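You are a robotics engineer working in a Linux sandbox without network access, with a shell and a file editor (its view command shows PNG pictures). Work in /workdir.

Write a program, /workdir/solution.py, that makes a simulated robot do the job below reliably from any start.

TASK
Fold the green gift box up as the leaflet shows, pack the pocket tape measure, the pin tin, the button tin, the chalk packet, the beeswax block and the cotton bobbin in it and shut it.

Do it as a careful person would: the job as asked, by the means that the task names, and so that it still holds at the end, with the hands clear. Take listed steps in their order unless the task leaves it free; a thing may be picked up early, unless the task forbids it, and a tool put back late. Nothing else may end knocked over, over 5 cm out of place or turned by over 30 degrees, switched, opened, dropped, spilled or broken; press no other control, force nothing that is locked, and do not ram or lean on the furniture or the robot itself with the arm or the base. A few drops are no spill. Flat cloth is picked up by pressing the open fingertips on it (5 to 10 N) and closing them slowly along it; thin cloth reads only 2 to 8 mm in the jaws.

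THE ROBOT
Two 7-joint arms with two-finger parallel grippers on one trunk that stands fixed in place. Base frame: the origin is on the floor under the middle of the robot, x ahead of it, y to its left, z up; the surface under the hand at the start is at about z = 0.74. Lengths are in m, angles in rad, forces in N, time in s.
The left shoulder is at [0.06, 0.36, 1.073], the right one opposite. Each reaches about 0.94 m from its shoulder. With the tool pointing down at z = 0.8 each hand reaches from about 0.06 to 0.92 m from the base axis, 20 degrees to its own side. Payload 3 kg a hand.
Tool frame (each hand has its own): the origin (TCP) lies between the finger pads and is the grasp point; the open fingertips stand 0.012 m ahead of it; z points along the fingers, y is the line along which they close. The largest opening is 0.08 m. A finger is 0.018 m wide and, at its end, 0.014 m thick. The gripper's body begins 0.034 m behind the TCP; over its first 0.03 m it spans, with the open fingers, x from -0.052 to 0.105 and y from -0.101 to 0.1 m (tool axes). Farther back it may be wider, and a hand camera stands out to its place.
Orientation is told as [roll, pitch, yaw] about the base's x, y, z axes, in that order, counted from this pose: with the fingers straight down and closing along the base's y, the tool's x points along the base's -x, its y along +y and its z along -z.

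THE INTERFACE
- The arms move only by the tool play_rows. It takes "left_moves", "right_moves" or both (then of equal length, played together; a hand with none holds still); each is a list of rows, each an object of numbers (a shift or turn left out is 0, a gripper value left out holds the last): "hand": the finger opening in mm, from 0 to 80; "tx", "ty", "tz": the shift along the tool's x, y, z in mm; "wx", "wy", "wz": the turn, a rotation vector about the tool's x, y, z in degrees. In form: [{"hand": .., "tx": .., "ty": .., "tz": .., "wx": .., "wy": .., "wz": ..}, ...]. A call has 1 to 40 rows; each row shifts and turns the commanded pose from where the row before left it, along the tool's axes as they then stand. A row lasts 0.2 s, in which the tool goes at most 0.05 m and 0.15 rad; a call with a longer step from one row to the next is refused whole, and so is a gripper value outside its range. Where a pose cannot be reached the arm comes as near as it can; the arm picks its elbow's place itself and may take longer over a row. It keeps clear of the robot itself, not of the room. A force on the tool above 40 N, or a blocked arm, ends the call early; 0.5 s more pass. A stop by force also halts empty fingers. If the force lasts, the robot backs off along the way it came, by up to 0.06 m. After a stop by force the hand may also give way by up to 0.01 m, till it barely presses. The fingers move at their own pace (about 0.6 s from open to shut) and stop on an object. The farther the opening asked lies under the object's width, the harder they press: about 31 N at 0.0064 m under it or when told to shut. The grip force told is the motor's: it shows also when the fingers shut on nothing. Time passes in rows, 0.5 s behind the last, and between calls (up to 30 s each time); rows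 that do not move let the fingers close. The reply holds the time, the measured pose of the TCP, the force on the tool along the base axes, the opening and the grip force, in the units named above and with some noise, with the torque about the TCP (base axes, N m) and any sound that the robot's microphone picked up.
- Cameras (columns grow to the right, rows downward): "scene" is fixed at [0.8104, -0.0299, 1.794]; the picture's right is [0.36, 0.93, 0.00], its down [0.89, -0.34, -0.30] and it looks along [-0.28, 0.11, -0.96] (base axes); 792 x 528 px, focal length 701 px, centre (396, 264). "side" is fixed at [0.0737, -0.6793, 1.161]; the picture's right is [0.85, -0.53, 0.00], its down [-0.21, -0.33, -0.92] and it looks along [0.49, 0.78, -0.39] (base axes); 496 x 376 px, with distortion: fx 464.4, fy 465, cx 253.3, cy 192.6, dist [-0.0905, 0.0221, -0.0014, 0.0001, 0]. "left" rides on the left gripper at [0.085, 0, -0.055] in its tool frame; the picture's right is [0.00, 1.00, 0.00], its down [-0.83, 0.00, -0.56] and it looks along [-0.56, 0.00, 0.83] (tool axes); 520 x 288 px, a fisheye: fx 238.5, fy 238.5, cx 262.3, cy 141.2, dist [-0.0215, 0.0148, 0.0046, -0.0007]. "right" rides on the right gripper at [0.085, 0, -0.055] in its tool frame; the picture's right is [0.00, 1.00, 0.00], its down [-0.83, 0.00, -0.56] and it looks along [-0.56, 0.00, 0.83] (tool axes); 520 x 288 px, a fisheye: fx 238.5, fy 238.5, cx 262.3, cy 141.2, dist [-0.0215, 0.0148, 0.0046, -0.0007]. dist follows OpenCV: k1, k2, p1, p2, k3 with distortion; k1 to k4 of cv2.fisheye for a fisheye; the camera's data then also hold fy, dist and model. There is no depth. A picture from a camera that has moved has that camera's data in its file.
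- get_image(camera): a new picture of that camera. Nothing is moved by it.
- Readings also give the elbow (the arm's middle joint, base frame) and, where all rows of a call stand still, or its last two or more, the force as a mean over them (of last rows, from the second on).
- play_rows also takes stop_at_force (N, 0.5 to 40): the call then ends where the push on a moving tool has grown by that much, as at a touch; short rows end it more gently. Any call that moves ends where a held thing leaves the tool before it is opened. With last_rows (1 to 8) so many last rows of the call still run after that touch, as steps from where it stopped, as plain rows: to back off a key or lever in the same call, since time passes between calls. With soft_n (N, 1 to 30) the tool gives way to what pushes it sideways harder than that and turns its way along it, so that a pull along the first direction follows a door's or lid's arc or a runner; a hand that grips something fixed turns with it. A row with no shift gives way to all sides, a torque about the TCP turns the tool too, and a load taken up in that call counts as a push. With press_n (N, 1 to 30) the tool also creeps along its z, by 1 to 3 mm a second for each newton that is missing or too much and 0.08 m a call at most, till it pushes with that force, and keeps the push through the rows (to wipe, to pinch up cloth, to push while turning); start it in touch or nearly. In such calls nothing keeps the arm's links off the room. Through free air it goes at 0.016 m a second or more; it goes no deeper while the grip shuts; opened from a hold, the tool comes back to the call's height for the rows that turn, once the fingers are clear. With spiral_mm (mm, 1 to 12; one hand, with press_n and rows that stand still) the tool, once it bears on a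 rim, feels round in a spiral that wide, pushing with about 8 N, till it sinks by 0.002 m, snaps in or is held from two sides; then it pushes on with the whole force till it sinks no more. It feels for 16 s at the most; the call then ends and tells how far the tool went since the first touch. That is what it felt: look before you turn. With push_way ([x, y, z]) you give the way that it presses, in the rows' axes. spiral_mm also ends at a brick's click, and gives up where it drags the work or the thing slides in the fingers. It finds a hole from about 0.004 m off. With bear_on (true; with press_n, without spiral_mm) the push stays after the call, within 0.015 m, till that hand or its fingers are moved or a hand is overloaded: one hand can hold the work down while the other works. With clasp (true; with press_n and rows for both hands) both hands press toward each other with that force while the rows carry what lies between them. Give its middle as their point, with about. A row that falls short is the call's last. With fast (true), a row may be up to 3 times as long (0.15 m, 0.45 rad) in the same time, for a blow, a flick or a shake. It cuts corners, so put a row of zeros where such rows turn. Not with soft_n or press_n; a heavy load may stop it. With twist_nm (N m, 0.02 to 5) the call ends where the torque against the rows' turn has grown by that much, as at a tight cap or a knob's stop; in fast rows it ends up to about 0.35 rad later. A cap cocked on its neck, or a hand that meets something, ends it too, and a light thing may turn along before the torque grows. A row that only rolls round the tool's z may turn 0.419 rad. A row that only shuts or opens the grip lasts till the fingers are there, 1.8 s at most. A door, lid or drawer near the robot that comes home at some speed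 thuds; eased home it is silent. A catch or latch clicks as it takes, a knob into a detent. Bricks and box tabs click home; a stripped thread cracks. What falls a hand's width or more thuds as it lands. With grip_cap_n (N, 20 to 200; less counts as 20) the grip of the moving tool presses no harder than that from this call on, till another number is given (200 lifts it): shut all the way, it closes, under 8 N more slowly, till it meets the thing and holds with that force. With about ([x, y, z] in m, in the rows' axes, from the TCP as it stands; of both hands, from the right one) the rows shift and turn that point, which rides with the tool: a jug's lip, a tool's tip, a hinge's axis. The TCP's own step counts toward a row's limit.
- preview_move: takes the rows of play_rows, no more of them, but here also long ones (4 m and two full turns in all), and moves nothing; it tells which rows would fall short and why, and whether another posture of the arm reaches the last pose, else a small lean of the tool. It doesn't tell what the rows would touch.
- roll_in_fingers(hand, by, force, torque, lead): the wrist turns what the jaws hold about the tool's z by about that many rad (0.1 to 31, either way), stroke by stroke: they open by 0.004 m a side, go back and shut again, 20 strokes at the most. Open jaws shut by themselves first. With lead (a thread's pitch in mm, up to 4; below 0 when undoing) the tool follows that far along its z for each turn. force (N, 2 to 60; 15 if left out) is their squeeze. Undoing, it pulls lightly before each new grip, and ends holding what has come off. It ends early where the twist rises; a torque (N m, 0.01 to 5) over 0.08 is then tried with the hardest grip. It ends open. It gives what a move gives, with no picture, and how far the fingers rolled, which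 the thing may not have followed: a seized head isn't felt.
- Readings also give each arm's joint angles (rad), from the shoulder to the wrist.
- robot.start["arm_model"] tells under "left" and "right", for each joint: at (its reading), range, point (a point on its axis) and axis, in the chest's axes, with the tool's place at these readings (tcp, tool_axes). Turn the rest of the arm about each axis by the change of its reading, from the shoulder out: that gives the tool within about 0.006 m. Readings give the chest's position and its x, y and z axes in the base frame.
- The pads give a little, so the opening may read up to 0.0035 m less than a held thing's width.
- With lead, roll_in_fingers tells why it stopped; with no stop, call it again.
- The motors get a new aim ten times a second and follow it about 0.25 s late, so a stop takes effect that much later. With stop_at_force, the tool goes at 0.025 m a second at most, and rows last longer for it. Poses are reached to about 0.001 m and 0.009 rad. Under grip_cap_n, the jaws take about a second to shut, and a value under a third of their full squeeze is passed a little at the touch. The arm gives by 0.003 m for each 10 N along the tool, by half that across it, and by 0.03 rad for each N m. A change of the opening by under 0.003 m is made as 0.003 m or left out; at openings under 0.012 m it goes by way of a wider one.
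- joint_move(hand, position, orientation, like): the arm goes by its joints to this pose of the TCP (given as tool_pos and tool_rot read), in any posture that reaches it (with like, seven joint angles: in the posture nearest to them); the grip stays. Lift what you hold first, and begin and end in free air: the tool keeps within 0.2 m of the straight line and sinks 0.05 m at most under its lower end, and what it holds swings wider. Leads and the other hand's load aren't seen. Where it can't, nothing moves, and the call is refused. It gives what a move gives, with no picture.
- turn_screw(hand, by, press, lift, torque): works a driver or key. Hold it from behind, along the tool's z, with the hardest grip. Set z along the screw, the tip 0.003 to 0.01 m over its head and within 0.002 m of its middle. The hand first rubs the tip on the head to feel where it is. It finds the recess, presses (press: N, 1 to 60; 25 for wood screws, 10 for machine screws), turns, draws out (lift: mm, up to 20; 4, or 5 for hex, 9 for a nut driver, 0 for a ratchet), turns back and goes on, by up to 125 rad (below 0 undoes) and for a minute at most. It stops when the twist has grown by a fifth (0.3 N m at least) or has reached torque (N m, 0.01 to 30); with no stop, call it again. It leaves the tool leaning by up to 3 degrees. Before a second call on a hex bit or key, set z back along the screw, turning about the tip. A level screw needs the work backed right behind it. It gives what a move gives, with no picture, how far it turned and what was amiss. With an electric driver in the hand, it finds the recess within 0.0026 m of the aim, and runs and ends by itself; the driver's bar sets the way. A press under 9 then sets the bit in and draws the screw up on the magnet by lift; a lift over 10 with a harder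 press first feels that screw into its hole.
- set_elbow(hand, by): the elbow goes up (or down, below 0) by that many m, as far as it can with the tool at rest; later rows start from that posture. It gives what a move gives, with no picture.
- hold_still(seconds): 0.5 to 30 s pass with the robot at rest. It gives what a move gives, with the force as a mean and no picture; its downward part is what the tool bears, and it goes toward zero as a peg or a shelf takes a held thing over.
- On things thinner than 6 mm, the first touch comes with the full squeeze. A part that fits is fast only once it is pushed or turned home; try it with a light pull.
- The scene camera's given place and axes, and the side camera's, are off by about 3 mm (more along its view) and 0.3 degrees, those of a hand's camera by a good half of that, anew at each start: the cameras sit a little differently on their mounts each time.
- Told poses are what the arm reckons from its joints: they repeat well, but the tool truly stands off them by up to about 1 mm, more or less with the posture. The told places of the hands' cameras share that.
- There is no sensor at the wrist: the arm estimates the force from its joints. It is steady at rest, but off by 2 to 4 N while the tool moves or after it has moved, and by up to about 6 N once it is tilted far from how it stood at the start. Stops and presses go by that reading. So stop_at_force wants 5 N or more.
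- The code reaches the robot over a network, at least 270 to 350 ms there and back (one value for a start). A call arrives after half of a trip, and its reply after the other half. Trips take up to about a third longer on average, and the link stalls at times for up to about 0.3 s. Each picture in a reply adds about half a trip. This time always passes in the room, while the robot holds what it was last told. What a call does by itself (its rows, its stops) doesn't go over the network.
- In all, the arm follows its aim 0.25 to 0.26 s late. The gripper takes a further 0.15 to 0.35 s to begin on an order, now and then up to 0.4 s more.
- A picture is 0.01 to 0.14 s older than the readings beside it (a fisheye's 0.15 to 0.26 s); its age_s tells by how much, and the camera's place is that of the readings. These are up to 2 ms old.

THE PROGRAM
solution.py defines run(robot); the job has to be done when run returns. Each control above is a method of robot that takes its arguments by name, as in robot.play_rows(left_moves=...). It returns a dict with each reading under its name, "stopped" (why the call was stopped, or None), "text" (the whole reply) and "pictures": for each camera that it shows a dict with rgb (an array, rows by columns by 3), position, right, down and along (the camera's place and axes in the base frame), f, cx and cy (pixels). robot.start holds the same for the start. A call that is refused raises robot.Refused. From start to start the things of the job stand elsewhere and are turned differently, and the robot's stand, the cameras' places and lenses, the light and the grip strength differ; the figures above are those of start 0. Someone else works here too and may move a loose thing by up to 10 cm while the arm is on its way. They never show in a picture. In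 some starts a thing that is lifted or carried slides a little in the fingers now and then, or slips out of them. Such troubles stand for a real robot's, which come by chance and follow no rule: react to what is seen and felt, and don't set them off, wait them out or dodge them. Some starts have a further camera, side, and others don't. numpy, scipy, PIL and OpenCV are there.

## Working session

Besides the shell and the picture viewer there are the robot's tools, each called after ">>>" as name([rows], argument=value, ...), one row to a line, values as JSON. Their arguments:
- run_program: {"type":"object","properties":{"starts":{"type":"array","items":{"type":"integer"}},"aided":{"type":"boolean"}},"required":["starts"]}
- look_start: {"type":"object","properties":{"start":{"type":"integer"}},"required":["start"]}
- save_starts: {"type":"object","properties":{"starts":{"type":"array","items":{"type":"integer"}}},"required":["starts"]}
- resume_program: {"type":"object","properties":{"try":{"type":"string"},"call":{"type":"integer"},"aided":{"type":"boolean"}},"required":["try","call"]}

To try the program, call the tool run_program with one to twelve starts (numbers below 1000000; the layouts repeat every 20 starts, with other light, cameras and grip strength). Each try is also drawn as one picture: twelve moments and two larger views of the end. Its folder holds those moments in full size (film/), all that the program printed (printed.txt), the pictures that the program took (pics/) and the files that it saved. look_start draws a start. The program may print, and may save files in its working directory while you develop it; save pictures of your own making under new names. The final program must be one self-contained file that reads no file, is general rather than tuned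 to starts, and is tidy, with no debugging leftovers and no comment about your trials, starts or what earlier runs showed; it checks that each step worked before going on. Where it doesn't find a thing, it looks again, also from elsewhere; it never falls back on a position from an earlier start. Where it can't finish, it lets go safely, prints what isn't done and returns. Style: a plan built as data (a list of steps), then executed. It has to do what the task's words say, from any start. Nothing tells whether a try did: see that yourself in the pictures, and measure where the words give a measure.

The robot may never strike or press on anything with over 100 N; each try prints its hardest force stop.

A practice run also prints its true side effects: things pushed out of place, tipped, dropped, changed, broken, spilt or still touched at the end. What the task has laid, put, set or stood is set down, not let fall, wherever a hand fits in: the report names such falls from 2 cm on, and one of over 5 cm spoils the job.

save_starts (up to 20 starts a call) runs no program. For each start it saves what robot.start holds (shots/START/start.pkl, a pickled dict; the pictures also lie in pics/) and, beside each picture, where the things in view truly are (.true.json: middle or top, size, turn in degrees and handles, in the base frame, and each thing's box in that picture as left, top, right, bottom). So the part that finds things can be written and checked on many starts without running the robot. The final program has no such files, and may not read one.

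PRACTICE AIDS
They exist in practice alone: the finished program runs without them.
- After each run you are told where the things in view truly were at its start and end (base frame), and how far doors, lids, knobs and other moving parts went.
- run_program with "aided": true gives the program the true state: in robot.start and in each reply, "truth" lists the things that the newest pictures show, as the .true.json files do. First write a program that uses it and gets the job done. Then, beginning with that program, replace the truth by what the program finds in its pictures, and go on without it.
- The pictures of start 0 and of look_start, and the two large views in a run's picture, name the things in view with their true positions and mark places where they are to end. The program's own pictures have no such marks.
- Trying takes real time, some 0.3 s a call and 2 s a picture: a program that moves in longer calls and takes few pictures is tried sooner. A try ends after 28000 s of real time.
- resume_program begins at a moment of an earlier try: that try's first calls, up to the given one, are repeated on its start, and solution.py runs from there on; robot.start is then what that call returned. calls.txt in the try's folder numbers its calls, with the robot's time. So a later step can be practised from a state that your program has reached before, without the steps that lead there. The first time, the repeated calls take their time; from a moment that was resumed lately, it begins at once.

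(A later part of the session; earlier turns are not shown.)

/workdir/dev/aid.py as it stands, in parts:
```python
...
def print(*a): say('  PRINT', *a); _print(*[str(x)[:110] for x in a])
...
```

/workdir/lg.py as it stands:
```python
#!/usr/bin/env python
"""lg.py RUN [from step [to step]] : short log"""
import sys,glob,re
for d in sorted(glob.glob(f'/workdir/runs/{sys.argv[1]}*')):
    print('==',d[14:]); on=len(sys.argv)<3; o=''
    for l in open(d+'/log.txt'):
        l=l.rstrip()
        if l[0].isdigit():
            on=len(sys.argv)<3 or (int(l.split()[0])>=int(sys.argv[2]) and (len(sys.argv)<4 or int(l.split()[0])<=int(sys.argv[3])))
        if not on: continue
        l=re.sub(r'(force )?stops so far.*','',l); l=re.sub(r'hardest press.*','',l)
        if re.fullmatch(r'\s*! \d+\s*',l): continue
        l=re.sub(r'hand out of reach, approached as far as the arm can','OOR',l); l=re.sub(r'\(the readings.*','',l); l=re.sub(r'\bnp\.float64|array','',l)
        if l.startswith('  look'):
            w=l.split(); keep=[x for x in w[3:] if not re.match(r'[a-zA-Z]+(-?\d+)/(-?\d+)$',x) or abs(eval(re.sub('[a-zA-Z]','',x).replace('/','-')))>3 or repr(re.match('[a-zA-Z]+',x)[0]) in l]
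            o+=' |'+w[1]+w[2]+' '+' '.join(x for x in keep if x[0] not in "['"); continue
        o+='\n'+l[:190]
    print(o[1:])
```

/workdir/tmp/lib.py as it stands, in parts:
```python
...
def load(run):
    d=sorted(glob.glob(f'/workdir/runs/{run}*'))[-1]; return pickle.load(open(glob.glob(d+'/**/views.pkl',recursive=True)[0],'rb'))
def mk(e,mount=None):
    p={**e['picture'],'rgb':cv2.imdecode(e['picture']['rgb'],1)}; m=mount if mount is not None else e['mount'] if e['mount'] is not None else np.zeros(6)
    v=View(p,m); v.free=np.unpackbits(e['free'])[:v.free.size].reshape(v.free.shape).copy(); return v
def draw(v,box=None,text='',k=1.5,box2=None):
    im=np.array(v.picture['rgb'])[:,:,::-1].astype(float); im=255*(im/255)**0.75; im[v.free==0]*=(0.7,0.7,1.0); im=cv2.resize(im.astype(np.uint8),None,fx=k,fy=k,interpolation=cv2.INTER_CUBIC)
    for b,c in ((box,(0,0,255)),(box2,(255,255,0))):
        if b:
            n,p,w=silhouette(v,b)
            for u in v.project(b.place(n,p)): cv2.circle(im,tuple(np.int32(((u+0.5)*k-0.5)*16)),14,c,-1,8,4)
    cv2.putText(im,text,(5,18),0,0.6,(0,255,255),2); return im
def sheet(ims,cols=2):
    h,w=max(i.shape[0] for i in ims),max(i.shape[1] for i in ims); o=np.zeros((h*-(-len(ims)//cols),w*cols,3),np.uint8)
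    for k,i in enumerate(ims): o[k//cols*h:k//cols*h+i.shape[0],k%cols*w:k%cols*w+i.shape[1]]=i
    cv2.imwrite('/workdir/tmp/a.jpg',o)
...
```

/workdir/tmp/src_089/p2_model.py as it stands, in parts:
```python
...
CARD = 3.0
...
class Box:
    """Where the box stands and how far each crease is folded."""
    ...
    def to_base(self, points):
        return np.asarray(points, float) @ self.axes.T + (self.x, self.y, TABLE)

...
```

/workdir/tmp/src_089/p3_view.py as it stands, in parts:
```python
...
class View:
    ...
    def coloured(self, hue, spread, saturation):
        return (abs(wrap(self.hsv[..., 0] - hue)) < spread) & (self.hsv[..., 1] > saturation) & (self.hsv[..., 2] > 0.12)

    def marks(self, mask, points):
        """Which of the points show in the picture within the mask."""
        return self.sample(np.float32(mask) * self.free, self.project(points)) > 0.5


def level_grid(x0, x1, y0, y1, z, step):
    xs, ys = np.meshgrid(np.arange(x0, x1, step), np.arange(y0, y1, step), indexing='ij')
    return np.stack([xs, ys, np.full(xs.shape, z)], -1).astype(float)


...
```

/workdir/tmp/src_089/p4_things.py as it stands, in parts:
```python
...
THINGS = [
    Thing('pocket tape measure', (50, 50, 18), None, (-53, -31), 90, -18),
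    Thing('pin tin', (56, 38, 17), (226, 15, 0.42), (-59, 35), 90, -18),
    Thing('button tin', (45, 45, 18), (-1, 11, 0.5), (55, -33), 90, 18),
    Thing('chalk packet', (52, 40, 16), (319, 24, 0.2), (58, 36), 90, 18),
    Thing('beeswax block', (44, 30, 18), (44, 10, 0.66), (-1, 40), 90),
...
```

```bash
cd /workdir && cat src/p1_base.py src/p2_model.py; cat mk.py; cat tmp/around.py tmp/stops.py
```

```text
"""Folds the green gift box, packs the six sewing things in it and shuts it.

Lengths are in mm and angles in degrees, except where they pass to or from the robot.
The box frame has its origin under the middle of the box's floor, Y toward the lid, X across and Z up.
"""
from contextlib import suppress
from dataclasses import dataclass, field, replace

import cv2
import numpy as np
from scipy.ndimage import map_coordinates
from scipy.spatial.distance import cdist
from scipy.spatial.transform import Rotation

TABLE = 740.0
EX, EY, EZ = np.eye(3)


class Trouble(Exception):
    """A step did not work."""


class Slipped(Trouble):
    """What the jaws held has left them."""


class FellShort(Trouble):
    """An arm did not get to its pose."""


def turn(axis, degrees):
    return Rotation.from_rotvec(np.radians(degrees) * np.asarray(axis, float)).as_matrix()


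def cos(degrees):
    return np.cos(np.radians(degrees))


def sin(degrees):
    return np.sin(np.radians(degrees))


def wrap(degrees, period=360):
    return (degrees + period / 2) % period - period / 2


def sweep(start, end, step):
    """Values from start to end, both included, at most step apart."""
    return np.linspace(start, end, int(np.ceil(abs(end - start) / step)) + 1)


# ---------------------------------------------------------------- the box

CARD = 3.0
FLOOR_X, FLOOR_Y = 91.5, 81.6       # creases round the floor
WALL = 50.0                         # height of the walls
EAR_Y = 78.4                        # creases of the ears
LID_X, LID_Y, FLAP_Y = 87.2, 131.7, 284.5
WING, FLAP, FRONT = 41.8, 43.0, 104.5       # lengths from crease to free edge


@dataclass
class Panel:
    parent: str
    hinge: tuple        # a point of the crease in the flat blank
    out: tuple          # the way in which the panel leaves the crease
    outline: list       # anticlockwise


def make_panels():
    def across(*half):
        return list(half) + [(-x, y) for x, y in reversed(half)]

    panels = {
        'floor': Panel(None, (0, 0), (0, 1), across((FLOOR_X, -FLOOR_Y), (FLOOR_X, FLOOR_Y))),
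        'front wall': Panel('floor', (0, -FLOOR_Y), (0, -1), across((92, -131.5), (92, -FLOOR_Y))),
        'wall top': Panel('front wall', (0, -131.5), (0, -1), across((88, -138.2), (88, -131.5))),
        'inner wall': Panel('wall top', (0, -138.2), (0, -1), across((86, -186.1), (88, -138.2))),
        'back wall': Panel('floor', (0, FLOOR_Y), (0, 1), across((92, FLOOR_Y), (92, LID_Y))),
        'lid': Panel('back wall', (0, LID_Y), (0, 1), across((LID_X, LID_Y), (LID_X, FLAP_Y))),
        'flap': Panel('lid', (0, FLAP_Y), (0, 1), across((80.5, FLAP_Y), (77.3, 309), (69.3, 327.5))),
    }
    for s, side in ((1, 'far'), (-1, 'near')):
        def mirrored(*points):
            return [(s * x, y) for x, y in points[::s]]

        wall = f'{side} side'
        panels[wall] = Panel('floor', (s * FLOOR_X, 0), (s, 0), mirrored(
            (FLOOR_X, -EAR_Y), (141.5, -EAR_Y), (141.5, EAR_Y), (FLOOR_X, EAR_Y)))
        panels[f'{side} front ear'] = Panel(wall, (0, -EAR_Y), (0, -1), mirrored(
            (94.5, -137.3), (129.5, -137.3), (139.5, -119), (139.5, -EAR_Y), (94.5, -EAR_Y)))
        panels[f'{side} back ear'] = Panel(wall, (0, EAR_Y), (0, 1), mirrored(
            (94.5, EAR_Y), (139.5, EAR_Y), (139.5, 118), (129.5, 136.4), (94.5, 136.4)))
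        panels[f'{side} wing'] = Panel('lid', (s * LID_X, 0), (s, 0), mirrored(
            (LID_X, 138.5), (107, 149), (120.7, 168), (129, 191), (129, 263.2), (LID_X, 279.2)))
    return panels


PANELS = make_panels()


@dataclass
class Box:
    """Where the box stands and how far each crease is folded."""
    x: float
    y: float
    yaw: float
    fold: dict = field(default_factory=dict)

    @property
    def axes(self):
        return turn(EZ, self.yaw)

    def to_base(self, points):
        return np.asarray(points, float) @ self.axes.T + (self.x, self.y, TABLE)

    def to_box(self, points):
        return (np.asarray(points, float) - (self.x, self.y, TABLE)) @ self.axes

    def folded(self, angles):
        return replace(self, fold={**self.fold, **angles})

    def toward(self, other, share):
        x, y, yaw = np.dot((1 - share, share), [(box.x, box.y, box.yaw) for box in (self, other)])
        return replace(self, x=x, y=y, yaw=yaw)

    def frames(self):
        """For each panel, the turn and shift that take it from the flat blank to the base frame."""
        frames = {None: (self.axes, np.array([self.x, self.y, TABLE]))}
        for name, panel in PANELS.items():
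            rot = turn(np.cross([*panel.out, 0], EZ), self.fold.get(name, 0))
            hinge = np.array([*panel.hinge, CARD / 2])
            parent_rot, parent_shift = frames[panel.parent]
            frames[name] = parent_rot @ rot, parent_rot @ (hinge - rot @ hinge) + parent_shift
        return frames

    def place(self, names, points):
        """Base-frame places of points of the flat blank, each riding on its named panel."""
        placed = np.empty_like(points)
        for name, (rot, shift) in self.frames().items():
            placed[names == name] = points[names == name] @ rot.T + shift
        return placed

    def first_hit(self, eye, rays):
        """How many lengths along each ray from the eye the card is met; inf where it is not."""
        first = np.full(len(rays), np.inf)
        frames = self.frames()
        for name, panel in PANELS.items():
            rot, shift = frames[name]
            start, way = (eye - shift) @ rot, rays @ rot
            corners = np.array(panel.outline)
            sides = np.roll(corners, -1, 0) - corners
            for face in (0, CARD):
                depth = (face - start[2]) / (way[:, 2] + 1e-12)
                to = (start[:2] + depth[:, None] * way[:, :2])[:, None] - corners
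                inside = (sides[:, 0] * to[..., 1] >= sides[:, 1] * to[..., 0]).all(1) & (depth > 0)
                first[inside] = np.minimum(first, depth)[inside]
        return first

    def rim(self, eye, only=PANELS, step=5):
        """Points along the panels' outlines, on the faces turned to the eye: names, points and outward ways."""
        names, points, ways = [], [], []
        frames = self.frames()
        for name in only:
            rot, shift = frames[name]
            face = CARD if ((eye - shift) @ rot)[2] > CARD / 2 else 0
            corners = np.array([(x, y, face) for x, y in PANELS[name].outline], float)
            for a, b in zip(corners, np.roll(corners, -1, 0)):
                length = np.linalg.norm(b - a)
                for along in np.arange(3 + (length - 6) % step / 2, length - 2.9, step):
                    names.append(name)
                    points.append(a + (b - a) * along / length)
                    ways.append(np.cross((b - a) / length, EZ))
        return np.array(names), np.array(points), np.array(ways)


#!/usr/bin/env python
"""mk.py final | mk.py [T] [stop=N] [RUN STEP]"""
import sys,glob,pickle,base64,py_compile
a=sys.argv[1:]; s=''.join(open(f).read() for f in sorted(glob.glob('/workdir/src/p*.py')))
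if a!=['final']:
    stop=next((int(x[5:]) for x in a if x.startswith('stop=')),None); r=[x for x in a if x!='T' and not x.startswith('stop=')]; res=None
    if r:
        d=sorted(glob.glob(f'/workdir/runs/{r[0]}*'))[-1]; st=pickle.load(open(d+'/states.pkl','rb'))[int(r[1])]; res=base64.b64encode(pickle.dumps((int(r[1]),st))); print(d,'call',st['n'])
    s+=open('/workdir/dev/aid.py').read()+f"USE_TRUTH={'T' in a}\nSTOP={stop}\nRESUME={res!r}\n"
open('/workdir/solution.py','w').write(s); py_compile.compile('/workdir/solution.py',doraise=True)
import re,sys,glob
d=sorted(glob.glob(f'runs/{sys.argv[1]}*'))[-1]; a,b=int(sys.argv[2]),int(sys.argv[3])
for l in open(d+'/trace.txt'):
    n=int(l.split()[0])
    if a<=n<=b:
        x=l.rstrip().split(' J'); print(re.sub(r'\b(ns|fs|nfe|ffe|T|I|F|nbe|fbe|nw|fw)\d+ ','',x[0]),*([x[1]] if 'J' in sys.argv else []))
import re,glob,os,sys
for d in sorted(glob.glob(f'runs/{sys.argv[1]}_*')):
    if not os.path.exists(d+'/log.txt'): continue
    cur=None; tr={int(l.split()[0]):l for l in open(d+'/trace.txt')}
    for l in open(d+'/log.txt'):
        if l[0].isdigit(): cur=l.split()[0]
        elif '!' in l[:4] and ('stopped in' in l and 'limit' in l or 'blocked' in l):
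            n=int(l.split()[1]); h='L' if 'left' in l[:45] else 'R'
            g=lambda n: re.search(h+r'\[\S+',tr[n])[0] if n in tr else ''
            print(d[5:8],d[-3:],'s',cur,n,re.search(r'row \d+',l)[0],'blocked' if 'blocked' in l else '',g(n-1),g(n))
```

```bash
cd /workdir && python tmp/stops.py 089; python tmp/stops.py 088;  python tmp/stops.py 087; python tmp/stops.py 086; ./lg.py 089_start293 15 | cut -c1-260
```

```text
089 246 s 13 222 row 3  L[152,254,87]F-1,0,-1w0e1 L[150,250,30]F-0,1,1w0e13
089 246 s 13 242 row 3  L[151,254,86]F-1,0,-1w0e0 L[151,250,19]F-2,-0,2w0e3
089 246 s 13 261 row 3  L[150,253,86]F0,-1,-1w0e1 L[150,250,19]F-1,-1,0w0e2
089 246 s 15 317 row 15  R[-0,-86,64]F-2,-2,16w80e7 R[-0,-86,66]F0,2,5w80e9
089 264 s 15 222 row 15  R[1,-85,64]F-2,-3,14w80e7 R[2,-85,66]F-1,-4,9w80e10
089 264 s 22 359 row 18  R[0,-85,64]F-4,-4,18w80e7 R[1,-86,63]F-5,-5,16w80e7
089 266 s 15 239 row 17  R[1,-84,65]F-3,-3,14w80e6 R[1,-85,67]F-1,-1,3w80e8
089 271 s 15 208 row 26  R[3,-85,64]F-1,-4,15w80e6 R[3,-85,66]F-0,-3,4w80e8
089 271 s 22 349 row 4  L[1,62,72]F-2,3,19w55e7 L[1,60,77]F1,-2,5w54e17
089 271 s 22 389 row 3  L[0,61,71]F-3,5,25w59e6 L[2,59,75]F0,-0,3w58e16
089 271 s 22 417 row 16  L[1,84,107]F3,-1,3w80e2 L[4,61,86]F-0,0,4w80e19
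089 271 s 22 438 row 16  L[0,84,108]F0,-2,5w80e2 L[3,60,86]F2,0,4w80e18
089 281 s 14 212 row 5  L[-0,348,17]F-2,1,1w0e1 L[-0,349,12]F-1,1,1w4e4
089 281 s 15 257 row 20  R[1,-85,64]F-2,-1,14w80e7 R[1,-86,66]F-1,-0,3w80e9
089 289 s 8 124 row 6  R[1,-73,19]F1,-3,5w28e2 R[1,-72,19]F1,-1,3w24e8
089 289 s 15 262 row 20  R[1,-84,65]F-1,-2,16w80e6 R[1,-84,66]F1,-0,4w80e8
089 289 s 15 288 row 5  R[3,-83,65]F-1,-3,16w80e8 R[3,-84,67]F0,-1,4w80e10
089 289 s 15 312 row 7  R[-0,-84,65]F-1,-3,17w80e7 R[1,-87,66]F1,1,1w80e9
089 293 s 15 293 row 6  R[-1,-86,64]F-4,-3,14w80e6 R[-1,-86,66]F-2,-1,6w80e8
089 293 s 15 318 row 6  R[-0,-86,64]F-3,-5,16w80e8 R[1,-86,65]F-1,-3,4w80e9
089 293 s 15 343 row 27  R[-0,-86,64]F-4,-3,16w80e7 R[-0,-86,66]F-3,-3,5w80e8
088 264 s 15 226 row 30  R[2,-79,67]F1,-4,15w80e7 R[3,-79,69]F0,-2,3w80e8
088 266 s 15 251 row 5  R[-0,-79,68]F-1,-5,17w80e7 R[0,-79,68]F1,1,-1w80e7
088 267 s 15 235 row 3  R[0,-83,66]F-1,-0,18w80e8 R[1,-82,68]F-1,2,4w80e9
088 268 s 15 218 row 13  R[2,-80,67]F-1,-3,17w80e6 R[2,-80,69]F-2,-2,2w80e8
088 271 s 15 212 row 7  R[2,-79,68]F-2,-5,16w80e5 R[3,-79,68]F-2,-1,1w80e5
088 271 s 22 348 row 11  R[0,-80,68]F-2,-3,14w80e5 R[0,-80,69]F0,-1,3w80e5
088 271 s 22 366 row 7  R[0,-80,68]F-1,-2,12w79e4 R[1,-80,68]F0,-2,3w79e4
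088 275 s 14 209 row 5  L[-0,347,17]F-1,-0,0w0e0 L[-0,345,12]F-2,-3,4w9e4
087 245 s 8 116 row 3  L[-2,148,17]F-1,3,9w80e3 L[-2,148,17]F1,0,3w80e3
087 245 s 15 230 row 22  R[2,-76,68]F-1,-1,18w80e7 R[2,-75,68]F0,1,1w80e7
087 246 s 3 72 row 9  R[-161,-55,17]F2,-0,-0w0e1 R[-156,-55,13]F-0,1,1w10e8
087 246 s 8 138 row 9  R[0,-206,17]F2,1,-0w0e0 R[2,-201,12]F2,0,-2w0e6
087 246 s 8 167 row 13  L[1,150,18]F-1,1,6w80e2 L[1,153,18]F0,1,-1w80e4
087 246 s 14 260 row 10  L[0,348,17]F-2,-1,-0w0e0 L[-0,342,13]F-1,0,1w10e7
087 246 s 14 281 row 11  L[0,347,17]F0,1,-0w0e0 L[0,343,13]F-0,2,-1w8e8
087 246 s 14 301 row 9  L[-1,348,17]F-1,-1,2w0e1 L[-1,343,13]F-1,1,-2w9e9
087 246 s 14 302 row 1  L[-1,343,13]F-1,1,-2w9e9 L[-1,343,13]F-1,2,-1w27e1
087 246 s 15 426 row 4  L[0,296,16]F1,2,5w0e3 L[0,294,16]F1,1,1w0e6
087 248 s 3 41 row 11  R[-161,-54,17]F1,0,-1w0e1 R[-155,-55,13]F-2,-1,-1w8e6
087 252 s 8 111 row 3  L[-0,146,17]F-0,1,8w80e3 L[-0,147,17]F-2,-1,-1w80e3
087 253 s 8 143 row 2  L[1,147,17]F2,1,9w80e3 L[0,146,17]F1,-1,2w80e3
087 254 s 3 66 row 8  L[1,54,17]F-3,-2,30w79e9 L[2,54,18]F1,-0,-1w80e9
087 257 s 9 120 row 20  L[103,215,15]F-3,-1,13w76e7 L[74,120,15]F1,-1,0w76e37
087 259 s 8 98 row 3  L[-2,147,17]F-1,2,9w80e3 L[-2,148,18]F-2,1,-2w80e4
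== 089_start293
15 raise the back wall call 274 t700 548,139,10 |279r d-0.6,1.9,-0.1 |285l d0.8,0.3,0.2 fbe79/84
  ! 293 stopped in row 6 (right hand): the force on the tool passed its limit at 40 N
  PRINT raise the back wall: stopped in row 6 (right hand): the force on the tool passed its limit at 40 N  |303r d0.4,1.4,0.2 fl28/52 |310l d1.5,-1.5,0.4 fbe79/84
  ! 318 stopped in row 6 (right hand): the force on the tool passed its limit at 40 N
  PRINT raise the back wall: stopped in row 6 (right hand): the force on the tool passed its limit at 40 N  |328r d-0.1,1.3,-0.6 fl50/54 |334l d1.0,-1.0,-0.4
  ! 343 stopped in row 27 (right hand): the force on the tool passed its limit at 40 N
  PRINT raise the back wall: stopped in row 27 (right hand): the force on the tool passed its limit at 40 N  |353r d0.2,1.6,0.1 |359l d0.6,-0.5,0.4 fl60/54
16 pack the pocket tape measure call 359 t900 554,105,11 |363r d-0.5,1.8,0.2 fl60/54
  thing pocket tape measure [635. -77.] m0.08 (([636., -77., 749.]), 0, 54) |379r d0.5,1.6,0.2 fl60/54
17 pack the pin tin call 379 t940 552,107,11
  thing pin tin [ 776. -122.] m0.10 (([ 776., -123.,  748.]), 0, -1) |395r d0.6,2.4,0.2 fl60/54
18 pack the button tin call 395 t973 552,107,11
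  thing button tin [560.  -5.] m0.03 (([561.,  -7., 749.]), 0, -72) |411r d0.7,2.3,0.2 fl60/54
19 pack the chalk packet call 411 t1002 552,106,11
  thing chalk packet [719.  42.] m0.15 (([719.,  41., 748.]), 0, 0) |427r d-0.2,1.7,0.2 fl60/54
20 pack the beeswax block call 427 t1032 552,107,11
  thing beeswax block [820. -47.] m0.11 (([819., -49., 749.]), 0, -1)
  thing beeswax block [ 819. -138.] m0.11 (([ 818., -140.,  749.]), 0, -1) |450r d-1.5,1.4,0.0 fl60/54
21 pack the cotton bobbin call 450 t1082 551,106,11
  thing cotton bobbin [ 692. -159.] m0.09 (([ 691., -161.,  749.]), 0, -24) |464r d-0.9,1.5,0.0 fl60/54
  PRINT pack the cotton bobbin: the cotton bobbin does not show in the box |472r d-0.2,1.7,0.2
  thing cotton bobbin [558.  88.] m0.11 (([557.,  85., 752.]), 0, -67)
  ! 486 stopped in row 8 (right hand): the force on the tool changed by as much as was asked; the commanded pose now lies on the row's line, as far along as t
  thing cotton bobbin [559.  88.] m0.12 (([557.,  85., 752.]), 0, -22)
  ! 501 stopped in row 7 (right hand): the force on the tool changed by as much as was asked; the commanded pose now lies on the row's line, as far along as t
  thing cotton bobbin [559.  87.] m0.12 (([557.,  86., 752.]), 0, -22)
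  ! 514 stopped in row 8 (right hand): the force on the tool changed by as much as was asked; the commanded pose now lies on the row's line, as far along as t
  thing cotton bobbin [559.  87.] m0.12 (([557.,  86., 752.]), 0, -22)
  ! 527 stopped in row 8 (right hand): the force on the tool changed by as much as was asked; the commanded pose now lies on the row's line, as far along as t
  thing cotton bobbin [559.  87.] m0.12 (([557.,  86., 752.]), 0, -22)
  ! 540 stopped in row 8 (right hand): the force on the tool changed by as much as was asked; the commanded pose now lies on the row's line, as far along as t
  thing cotton bobbin [558.  87.] m0.12 (([557.,  86., 752.]), 0, -22)
  ! 553 stopped in row 7 (right hand): the force on the tool changed by as much as was asked; the commanded pose now lies on the row's line, as far along as t
  thing cotton bobbin [559.  87.] m0.12 (([557.,  86., 752.]), 0, -22)
  ! 566 stopped in row 8 (right hand): the force on the tool changed by as much as was asked; the commanded pose now lies on the row's line, as far along as t
  PRINT pack the cotton bobbin: the cotton bobbin cannot be picked up |576r d-0.3,1.6,0.2
  thing cotton bobbin [559.  88.] m0.12 (([557.,  86., 752.]), 0, -22)
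  ! 590 stopped in row 8 (right hand): the force on the tool changed by as much as was asked; the commanded pose now lies on the row's line, as far along as t
  thing cotton bobbin [559.  87.] m0.12 (([557.,  86., 752.]), 0, -22)
  ! 603 stopped in row 8 (right hand): the force on the tool changed by as much as was asked; the commanded pose now lies on the row's line, as far along as t
  thing cotton bobbin [558.  87.] m0.14 (([557.,  86., 752.]), 0, -22)
  ! 616 stopped in row 8 (right hand): the force on the tool changed by as much as was asked; the commanded pose now lies on the row's line, as far along as t
  thing cotton bobbin [558.  88.] m0.14 (([557.,  86., 752.]), 0, -22)
  ! 631 stopped in row 8 (right hand): the force on the tool changed by as much as was asked; the commanded pose now lies on the row's line, as far along as t
  thing cotton bobbin [559.  87.] m0.13 (([557.,  86., 752.]), 0, -33)
  ! 644 stopped in row 8 (right hand): the force on the tool changed by as much as was asked; the commanded pose now lies on the row's line, as far along as t
  thing cotton bobbin [559.  87.] m0.12 (([557.,  86., 752.]), 0, -22)
  ! 659 stopped in row 8 (right hand): the force on the tool changed by as much as was asked; the commanded pose now lies on the row's line, as far along as t
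  thing cotton bobbin [559.  88.] m0.12 (([557.,  86., 752.]), 0, -22)
  ! 674 stopped in row 8 (right hand): the force on the tool changed by as much as was asked; the commanded pose now lies on the row's line, as far along as t
  PRINT pack the cotton bobbin: the cotton bobbin cannot be picked up |685r d-0.0,0.2,0.1
  thing cotton bobbin [559.  87.] m0.12 (([557.,  86., 752.]), 0, -22)
  ! 697 stopped in row 8 (right hand): the force on the tool changed by as much as was asked; the commanded pose now lies on the row's line, as far along as t
  thing cotton bobbin [558.  88.] m0.11 (([557.,  86., 752.]), 0, -67)
  ! 712 stopped in row 8 (right hand): the force on the tool changed by as much as was asked; the commanded pose now lies on the row's line, as far along as t
  thing cotton bobbin [558.  88.] m0.13 (([557.,  86., 752.]), 0, -22)
  ! 725 stopped in row 8 (right hand): the force on the tool changed by as much as was asked; the commanded pose now lies on the row's line, as far along as t
  thing cotton bobbin [558.  87.] m0.12 (([557.,  86., 752.]), 0, -22)
  ! 732 stopped in row 7 (right hand): the force on the tool changed by as much as was asked; the commanded pose now lies on the row's line, as far along as t
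  thing cotton bobbin [558.  88.] m0.14 (([557.,  86., 752.]), 0, -22)
  ! 747 stopped in row 8 (right hand): the force on the tool changed by as much as was asked; the commanded pose now lies on the row's line, as far along as t
  thing cotton bobbin [558.  88.] m0.12 (([557.,  86., 752.]), 0, -22)
  ! 762 stopped in row 8 (right hand): the force on the tool changed by as much as was asked; the commanded pose now lies on the row's line, as far along as t
  thing cotton bobbin [559.  87.] m0.13 (([557.,  86., 752.]), 0, -22) |785r d0.2,0.1,-0.0
  PRINT pack the cotton bobbin: the cotton bobbin does not show in the box
  PRINT Not done from 21 pack the cotton bobbinTraceback (most recent call last):
  File "/workdir/tmp/stops.py", line 4, in <module>
    cur=None; tr={int(l.split()[0]):l for l in open(d+'/trace.txt')}
                                               ~~~~^^^^^^^^^^^^^^^^
FileNotFoundError: [Errno 2] No such file or directory: 'runs/086_start222/trace.txt'
```

```bash
cd /workdir && cat lg.py; cat tmp/tr.py; cat tmp/lib.py; cat dev/aid.py | head -120
```

```text
#!/usr/bin/env python
"""lg.py RUN [from step [to step]] : short log"""
import sys,glob,re
for d in sorted(glob.glob(f'/workdir/runs/{sys.argv[1]}*')):
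    print('==',d[14:]); on=len(sys.argv)<3; o=''
    for l in open(d+'/log.txt'):
        l=l.rstrip()
        if l[0].isdigit():
            on=len(sys.argv)<3 or (int(l.split()[0])>=int(sys.argv[2]) and (len(sys.argv)<4 or int(l.split()[0])<=int(sys.argv[3])))
        if not on: continue
        l=re.sub(r'(force )?stops so far.*','',l); l=re.sub(r'hardest press.*','',l)
        if re.fullmatch(r'\s*! \d+\s*',l): continue
        l=re.sub(r'hand out of reach, approached as far as the arm can','OOR',l); l=re.sub(r'\(the readings.*','',l); l=re.sub(r'\bnp\.float64|array','',l)
        if l.startswith('  look'):
            w=l.split(); keep=[x for x in w[3:] if not re.match(r'[a-zA-Z]+(-?\d+)/(-?\d+)$',x) or abs(eval(re.sub('[a-zA-Z]','',x).replace('/','-')))>3 or repr(re.match('[a-zA-Z]+',x)[0]) in l]
            o+=' |'+w[1]+w[2]+' '+' '.join(x for x in keep if x[0] not in "['"); continue
        o+='\n'+l[:190]
    print(o[1:])
import re,sys,glob
d=sorted(glob.glob(f'runs/{sys.argv[1]}*'))[-1]; a=int(sys.argv[2]); b=int(sys.argv[3]) if len(sys.argv)>3 and sys.argv[3].isdigit() else a
st={int(l.split()[0]):int(re.search(r'call (\d+)',l)[1]) for l in open(d+'/log.txt') if l[0].isdigit()}
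for l in open(d+'/trace.txt'):
    n=int(l.split()[0])
    if st[a]<n<=st.get(b+1,1e9):
        x=l.rstrip().split(' J')
        print(re.sub(r'\b(ns|fs|nfe|ffe|T|I)\d+ ','',x[0]), *([x[1]] if 'J' in sys.argv else []))
import sys,json,pickle,time,glob
exec(''.join(open(f).read() for f in sorted(glob.glob('/workdir/src/p*.py')))+open('/workdir/dev/aid.py').read().split('class Spy')[0])
def load(run):
    d=sorted(glob.glob(f'/workdir/runs/{run}*'))[-1]; return pickle.load(open(glob.glob(d+'/**/views.pkl',recursive=True)[0],'rb'))
def mk(e,mount=None):
    p={**e['picture'],'rgb':cv2.imdecode(e['picture']['rgb'],1)}; m=mount if mount is not None else e['mount'] if e['mount'] is not None else np.zeros(6)
    v=View(p,m); v.free=np.unpackbits(e['free'])[:v.free.size].reshape(v.free.shape).copy(); return v
def draw(v,box=None,text='',k=1.5,box2=None):
    im=np.array(v.picture['rgb'])[:,:,::-1].astype(float); im=255*(im/255)**0.75; im[v.free==0]*=(0.7,0.7,1.0); im=cv2.resize(im.astype(np.uint8),None,fx=k,fy=k,interpolation=cv2.INTER_CUBIC)
    for b,c in ((box,(0,0,255)),(box2,(255,255,0))):
        if b:
            n,p,w=silhouette(v,b)
            for u in v.project(b.place(n,p)): cv2.circle(im,tuple(np.int32(((u+0.5)*k-0.5)*16)),14,c,-1,8,4)
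    cv2.putText(im,text,(5,18),0,0.6,(0,255,255),2); return im
def sheet(ims,cols=2):
    h,w=max(i.shape[0] for i in ims),max(i.shape[1] for i in ims); o=np.zeros((h*-(-len(ims)//cols),w*cols,3),np.uint8)
    for k,i in enumerate(ims): o[k//cols*h:k//cols*h+i.shape[0],k%cols*w:k%cols*w+i.shape[1]]=i
    cv2.imwrite('/workdir/tmp/a.jpg',o)
def diff(box, t):
    d = t.to_box((box.x, box.y, TABLE))
    return f'd{d[0]:.1f},{d[1]:.1f},{box.yaw - t.yaw:.1f} ' + ' '.join(f"{AB[k]}{box.fold.get(k, 0):.0f}/{a:.0f}" for k, a in t.fold.items() if abs(a) > 3 or abs(box.fold.get(k, 0)) > 3)


# ---- development only
import pickle, re
SHORT = {'near side': 'left side', 'far side': 'right side', 'near front ear': 'left front ear', 'far front ear': 'right front ear',
         'near back ear': 'left back ear', 'far back ear': 'right back ear', 'front wall': 'front wall', 'wall top': 'wall top',
         'inner wall': 'inner wall', 'back wall': 'back wall', 'lid': 'lid', 'near wing': 'left lid wing', 'far wing': 'right lid wing', 'flap': 'lid flap'}
AB = {'near side': 'ns', 'far side': 'fs', 'near front ear': 'nfe', 'far front ear': 'ffe', 'near back ear': 'nbe', 'far back ear': 'fbe',
      'front wall': 'F', 'wall top': 'T', 'inner wall': 'I', 'back wall': 'B', 'lid': 'L', 'near wing': 'nw', 'far wing': 'fw', 'flap': 'fl'}
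LOG, LINES, TRACE, JOB = [], [], [], []
def say(*a):
    LINES.append(' '.join(map(str, a))); open('log.txt', 'w').write('\n'.join(LINES) + '\n')
def true_box(truth):
    t = {x['name']: x for x in truth or ()}; b = t.get('green gift box')
    if not b: return None
    box = Box(b['centre'][0] * 1000, b['centre'][1] * 1000, b['yaw'], {k: t['green gift box ' + v]['now'] for k, v in SHORT.items() if 'green gift box ' + v in t})
    if 'lid' in box.fold and 'back wall' not in box.fold:
        p = box.to_box(np.array(t['green gift box lid']['pivot']) * 1000); box.fold['back wall'] = float(np.degrees(np.arctan2(p[2] - 1.5, p[1] - 81.7)))
    return box
class Spy:
    def __init__(s, r): s.r = r; s.start = r.start; s.Refused = getattr(r, 'Refused', RuntimeError); s.truth = r.start.get('truth'); s.n = 0
    def __getattr__(s, k):
        def call(**kw):
            s.n += 1; o = getattr(s.r, k)(**kw); s.truth = o.get('truth')
            m = [l[:200] for l in o['text'].split('\n') if l and not re.match(r'(time|left_|right_|right joints|left joints|chest|stops so far|hardest press|stopped in)', l) and k != 'get_image']
            if o.get('stopped') or m: say('  !', s.n, re.sub(r'\(the readings.*','',(o.get('stopped') or ''))[:150], *m)
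            if k != 'get_image':
                t = true_box(s.truth) if s.truth else None
                TRACE.append(f"{s.n} t{o['time']:.0f} " + (f'{t.x:.0f},{t.y:.0f} ' + ' '.join(f'{AB[n]}{a:.0f}' for n, a in t.fold.items() if abs(a) > 3) if t else '') + ' ' + ' '.join(
                    f"{h[0].upper()}[{','.join(f'{v:.0f}' for v in JOB[0].box.to_box(np.array(o[h + '_tool_pos']) * 1000))}]F{','.join(f'{v:.0f}' for v in JOB[0].box.axes.T @ o[h + '_force'])}w{1000 * o[h + '_grip_width']:.0f}e{np.linalg.norm(np.array(o[h + '_tool_pos']) * 1000 - JOB[0].arms.aim[h].pos):.0f}" for h in OTHER if JOB[0].box) + ' J' + '/'.join(','.join(f'{v:.2f}' for v in o[h + '_joint angles']) for h in OTHER))
            return o
        return call
_view, _look = Job.view, Job.look
def view(job, cam):
    v = _view(job, cam)
    LOG.append(dict(n=job.robot.n, cam=cam, picture={**v.picture, 'rgb': cv2.imencode('.png', np.asarray(v.picture['rgb']))[1]}, free=np.packbits(v.free), mount=job.mounts.get(cam),
                    prior=job.box and (job.box.x, job.box.y, job.box.yaw, dict(job.box.fold)), truth=job.robot.truth, changed=None))
    return v
def diff(box, t):
    d = t.to_box((box.x, box.y, TABLE))
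    return f'd{d[0]:.1f},{d[1]:.1f},{box.yaw - t.yaw:.1f} ' + ' '.join(f"{AB[k]}{box.fold.get(k, 0):.0f}/{a:.0f}" for k, a in t.fold.items() if abs(a) > 3 or abs(box.fold.get(k, 0)) > 3)
def look(job, hand, *changed, **kw):
    ok = True
    try: v = _look(job, hand, *changed, **kw)
    except Trouble:
        ok = False; v = None
        if not USE_TRUTH: say('  look', job.robot.n, 'FAILED', changed); LOG[-1]['changed'] = changed; raise
    LOG[-1]['changed'] = changed; t = true_box(job.robot.truth)
    if t:
        say('  look', job.robot.n, hand[0], [AB[c] for c in changed], '' if ok else 'FAILED', diff(job.box, t))
        if USE_TRUTH:
            near = ok and np.hypot(t.x - job.box.x, t.y - job.box.y) < 3
            job.box = (job.box if near else replace(job.box, x=t.x, y=t.y, yaw=t.yaw)).folded({k: a for k, a in t.fold.items() if abs(a) > 3 or k in job.box.fold})
    else: say('  look', job.robot.n, hand[0], f'{job.box.x:.0f},{job.box.y:.0f},{job.box.yaw:.1f}', *[f'{AB[k]}{a:.0f}' for k, a in job.box.fold.items()])
    return v
Job.view, Job.look = view, look
_ms = measure_slide
def measure_slide(job):
    slid = _ms(job); t = true_box(job.robot.truth)
    say('  slide', job.robot.n, f'{slid:.1f}', diff(job.box, t) if t else ''); return slid
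_ft = feel_table
def feel_table(job, hand, pose):
    h = _ft(job, hand, pose); say('  table', job.robot.n, f'{h:.1f} {job.arms.pose(hand).pos[2] - pose.pos[2]:.1f} F{job.arms.force(hand)[2]:.0f}'); return h
def dump(): pickle.dump(LOG, open('views.pkl', 'wb')); open('trace.txt', 'w').write('\n'.join(TRACE) + '\n')
STATES = {}
_carry = carry_out
def plain(job):
    P = lambda p: (p.pos, p.rot)
    return dict(n=job.robot.n, box=job.box and (job.box.x, job.box.y, job.box.yaw, dict(job.box.fold)), mounts=dict(job.mounts), edge=job.edge, leaflet=job.leaflet,
                places={k: (s.middle, s.yaw, s.misfit) for k, s in job.places.items() if s}, aim={h: P(p) for h, p in job.arms.aim.items()},
                holding=job.holding and tuple(job.holding.__dict__.values()))
def carry_out(job, step, tries=4):
    k = PLAN.index(step); STATES[k] = plain(job); pickle.dump(STATES, open('states.pkl', 'wb'))
    say(k, step.what, 'call', job.robot.n, f"t{job.arms.reading['time']:.0f}", job.box and f'{job.box.x:.0f},{job.box.y:.0f},{job.box.yaw:.0f}')
    return _carry(job, step, tries)
_print = print
def print(*a): say('  PRINT', *a); _print(*[str(x)[:110] for x in a])
_find = find_thing
def find_thing(view, thing, near=(600, -100), span=480, floor=TABLE):
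    s = _find(view, thing, near, span, floor)
    if span < 200:
        t = next((x for x in LOG[-1]['truth'] or () if x['name'] == thing.name), None)
        say('  thing', thing.name, 'none' if not s else f"{s.middle.round()} m{s.misfit:.2f}", t and (np.round(np.array(t['centre']) * 1000), t['tilt'], s and round(wrap(s.yaw - t['yaw'], 180))))
    return s
def run(robot):
    job = Job(Spy(robot)); first = 0; JOB.append(job)
    if RESUME:
        import base64
        first, st = pickle.loads(base64.b64decode(RESUME)); job.robot.n = st['n']; job.box = Box(*st['box']); job.mounts = st['mounts']; job.edge = st['edge']; job.leaflet = st['leaflet']
        job.places = {k: Sighting(*v) for k, v in st['places'].items()}; job.arms.aim = {h: Pose(*p) for h, p in st['aim'].items()}; job.holding = st['holding'] and Hold(*st['holding'])
    try:
        for k, step in list(enumerate(PLAN))[first:STOP]:
            try: carry_out(job, step)
            except (Trouble, job.robot.Refused): print('Not done from', k, step.what); break
        else: print('done')
    finally: dump()
```

```bash
cd /workdir && cat src/p4_things.py; cat > tmp/w1.py <<'E'
exec(open('tmp/lib.py').read())
L=load('089_start293')
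ims=[]
for e in L:
    if e['n'] in (450,464,472):
        v=mk(e); b=Box(*e['prior']); ims.append(draw(v,b,str(e['n'])))
        for thing in THINGS:
            mask = v.coloured(*thing.colour) if thing.colour else (v.hsv[..., 1] < 0.25) & (v.hsv[..., 2] > 0.45)
            mask = cv2.morphologyEx(np.uint8(mask), cv2.MORPH_OPEN, np.ones((5, 5)))
            inside = b.to_base(level_grid(-86, 86, -72, 76, CARD + thing.size[2], 2))
            print(e['n'],thing.name, 4 * v.marks(mask, inside).sum()/((thing.size[0] - 2 * thing.rim) * (thing.size[1] - 2 * thing.rim)))
sheet(ims)
E
python tmp/w1.py
```

```text
# ---------------------------------------------------------------- finding the things, the table's edge and the leaflet

@dataclass
class Thing:
    name: str
    size: tuple         # length, width and height; a round thing is as long as wide
    colour: tuple       # hue, its spread and the least saturation; None for white
    goal: tuple         # its place in the box
    grip: float         # the hand's heading in the box as it sets the thing down
    nudge: float = 0    # the last stretch toward a side wall, which is pushed: the open hand doesn't fit there
    rim: float = 0      # the width of a rim of another colour

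    @property
    def round(self):
        return self.size[0] == self.size[1]

    @property
    def radius(self):
        return self.size[0] / 2 if self.round else np.hypot(*self.size[:2]) / 2


THINGS = [
    Thing('pocket tape measure', (50, 50, 18), None, (-53, -31), 90, -18),
    Thing('pin tin', (56, 38, 17), (226, 15, 0.42), (-59, 35), 90, -18),
    Thing('button tin', (45, 45, 18), (-1, 11, 0.5), (55, -33), 90, 18),
    Thing('chalk packet', (52, 40, 16), (319, 24, 0.2), (58, 36), 90, 18),
    Thing('beeswax block', (44, 30, 18), (44, 10, 0.66), (-1, 40), 90),
    Thing('cotton bobbin', (36, 36, 19), (264, 16, 0.4), (2, -22), 0, rim=4),
]


@dataclass
class Sighting:
    middle: np.ndarray
    yaw: float          # of the long side
    misfit: float       # how far its size is from the thing's


def find_thing(view, thing, near=(600, -100), span=480, floor=TABLE):
    """The thing, lying flat at that height within span of a place; None if it doesn't show whole."""
    length, width, height = np.subtract(thing.size, (2 * thing.rim, 2 * thing.rim, 0))
    step = 1.5 if span > 200 else 0.75
    grid = level_grid(near[0] - span, near[0] + span, near[1] - span, near[1] + span, floor + height, step)
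    pixels = view.project(grid)
    if thing.colour:
        mask = view.coloured(*thing.colour)
    else:
        around = cv2.medianBlur(np.uint8(np.clip(80 * view.hsv[..., 2], 0, 255)), 151) / 80
        mask = (view.hsv[..., 1] < 0.25) & (view.hsv[..., 2] > 1.3 * np.maximum(around, 0.7))
    patches = np.uint8(view.sample(np.float32(mask), pixels) > 0.5)
    patches = cv2.morphologyEx(cv2.morphologyEx(patches, cv2.MORPH_CLOSE, np.ones((3, 3))), cv2.MORPH_OPEN, np.ones((3, 3)))
    hidden = cv2.dilate(np.uint8(~view.shows(pixels)), np.ones((3, 3)), borderType=cv2.BORDER_CONSTANT, borderValue=1)
    found = []
    for contour in cv2.findContours(patches, cv2.RETR_EXTERNAL, cv2.CHAIN_APPROX_NONE)[0]:
        columns, rows = contour[:, 0].T
        if cv2.contourArea(contour) * step ** 2 < 0.4 * length * width or hidden[rows, columns].any():
            continue
        # The patch holds the thing's top and its sides. Its footprint is where the patch, cast on the height of
        # the top, overlaps the patch cast on the height of the lowest coloured part.
        top = cv2.convexHull(np.float32(grid[rows, columns, :2]))
        depth = height if thing.colour and not thing.rim else height / 2
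        foot = np.float32(top + (top - view.eye[:2]) * depth / (view.eye[2] - floor - height))
        area, footprint = cv2.intersectConvexConvex(top, foot)
        if area < 0.4 * length * width:
            continue
        middle, sides, yaw = cv2.minAreaRect(footprint)
        sides = np.add(sides, step)
        filled = area / np.prod(sides) / (0.75 if thing.round else 0.88)
        misfit = np.hypot(max(sides) / length - 1, min(sides) / width - 1) + abs(filled - 1)
        found.append(Sighting(np.array(middle), wrap(yaw + 90 * (sides[1] > sides[0]), 180), misfit))
    best = min(found, key=lambda sighting: sighting.misfit, default=None)
    return best if best and best.misfit < 0.5 else None


def find_table_edge(views, box):
    """Points of the table's near edge, where its wooden rim begins."""
    grid = level_grid(120, box.x, -250, 600, TABLE, 3)
    points = []
    for view in views:
        wood = cv2.erode(np.uint8(view.marks(view.coloured(27, 9, 0.3), grid)), np.ones((3, 5)))
        columns = np.flatnonzero(wood.any(0))
        points += list(grid[len(grid) - 1 - wood[::-1].argmax(0)[columns], columns, :2] - (10, 0))
    return np.array(points).reshape(-1, 2)


def find_leaflet(views, box):
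    """Points round the leaflet as cast on the table: round its green drawings and the dark lines near them."""
    grid = level_grid(box.x, 1100, -300, 800, TABLE, 4)
    drawings, lines = [], []
    for view in views:
        dark = cv2.morphologyEx(view.hsv[..., 2], cv2.MORPH_BLACKHAT, np.ones((5, 5))) > 0.1
        dark &= cv2.dilate(np.uint8(view.hsv[..., 1] > 0.35), np.ones((11, 11))) == 0
        green = cv2.erode(np.uint8(view.marks(view.is_card, grid)), np.ones((3, 3))) > 0
        for found, points in ((drawings, grid[green]), (lines, grid[view.marks(dark, grid)])):
            for shift in (-15 * EX, 0 * EX, 15 * EY, -15 * EY):
                points = points[np.isinf(box.first_hit(view.eye, points + shift - view.eye))]
            found += list(points[:, :2])
    if not drawings:
        return np.zeros((0, 2))
    hull = cv2.convexHull(np.float32(drawings))
    near = [point for point in lines if cv2.pointPolygonTest(hull, tuple(point), True) > -65]
    corners = cv2.convexHull(np.float32(drawings + near))[:, 0]
    return np.linspace(corners, np.roll(corners, 1, 0), 20).reshape(-1, 2)
450 pocket tape measure 0.8064
450 pin tin 1.169172932330827
450 button tin 0.8296296296296296
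450 chalk packet 1.1961538461538461
450 beeswax block 1.1454545454545455
450 cotton bobbin 0.0
464 pocket tape measure 0.8496
464 pin tin 1.1296992481203008
464 button tin 0.825679012345679
464 chalk packet 1.1788461538461539
464 beeswax block 1.1484848484848484
464 cotton bobbin 0.28061224489795916
472 pocket tape measure 0.8288
472 pin tin 1.1654135338345866
472 button tin 0.8414814814814815
472 chalk packet 1.1884615384615385
472 beeswax block 1.1636363636363636
472 cotton bobbin 0.3163265306122449
```

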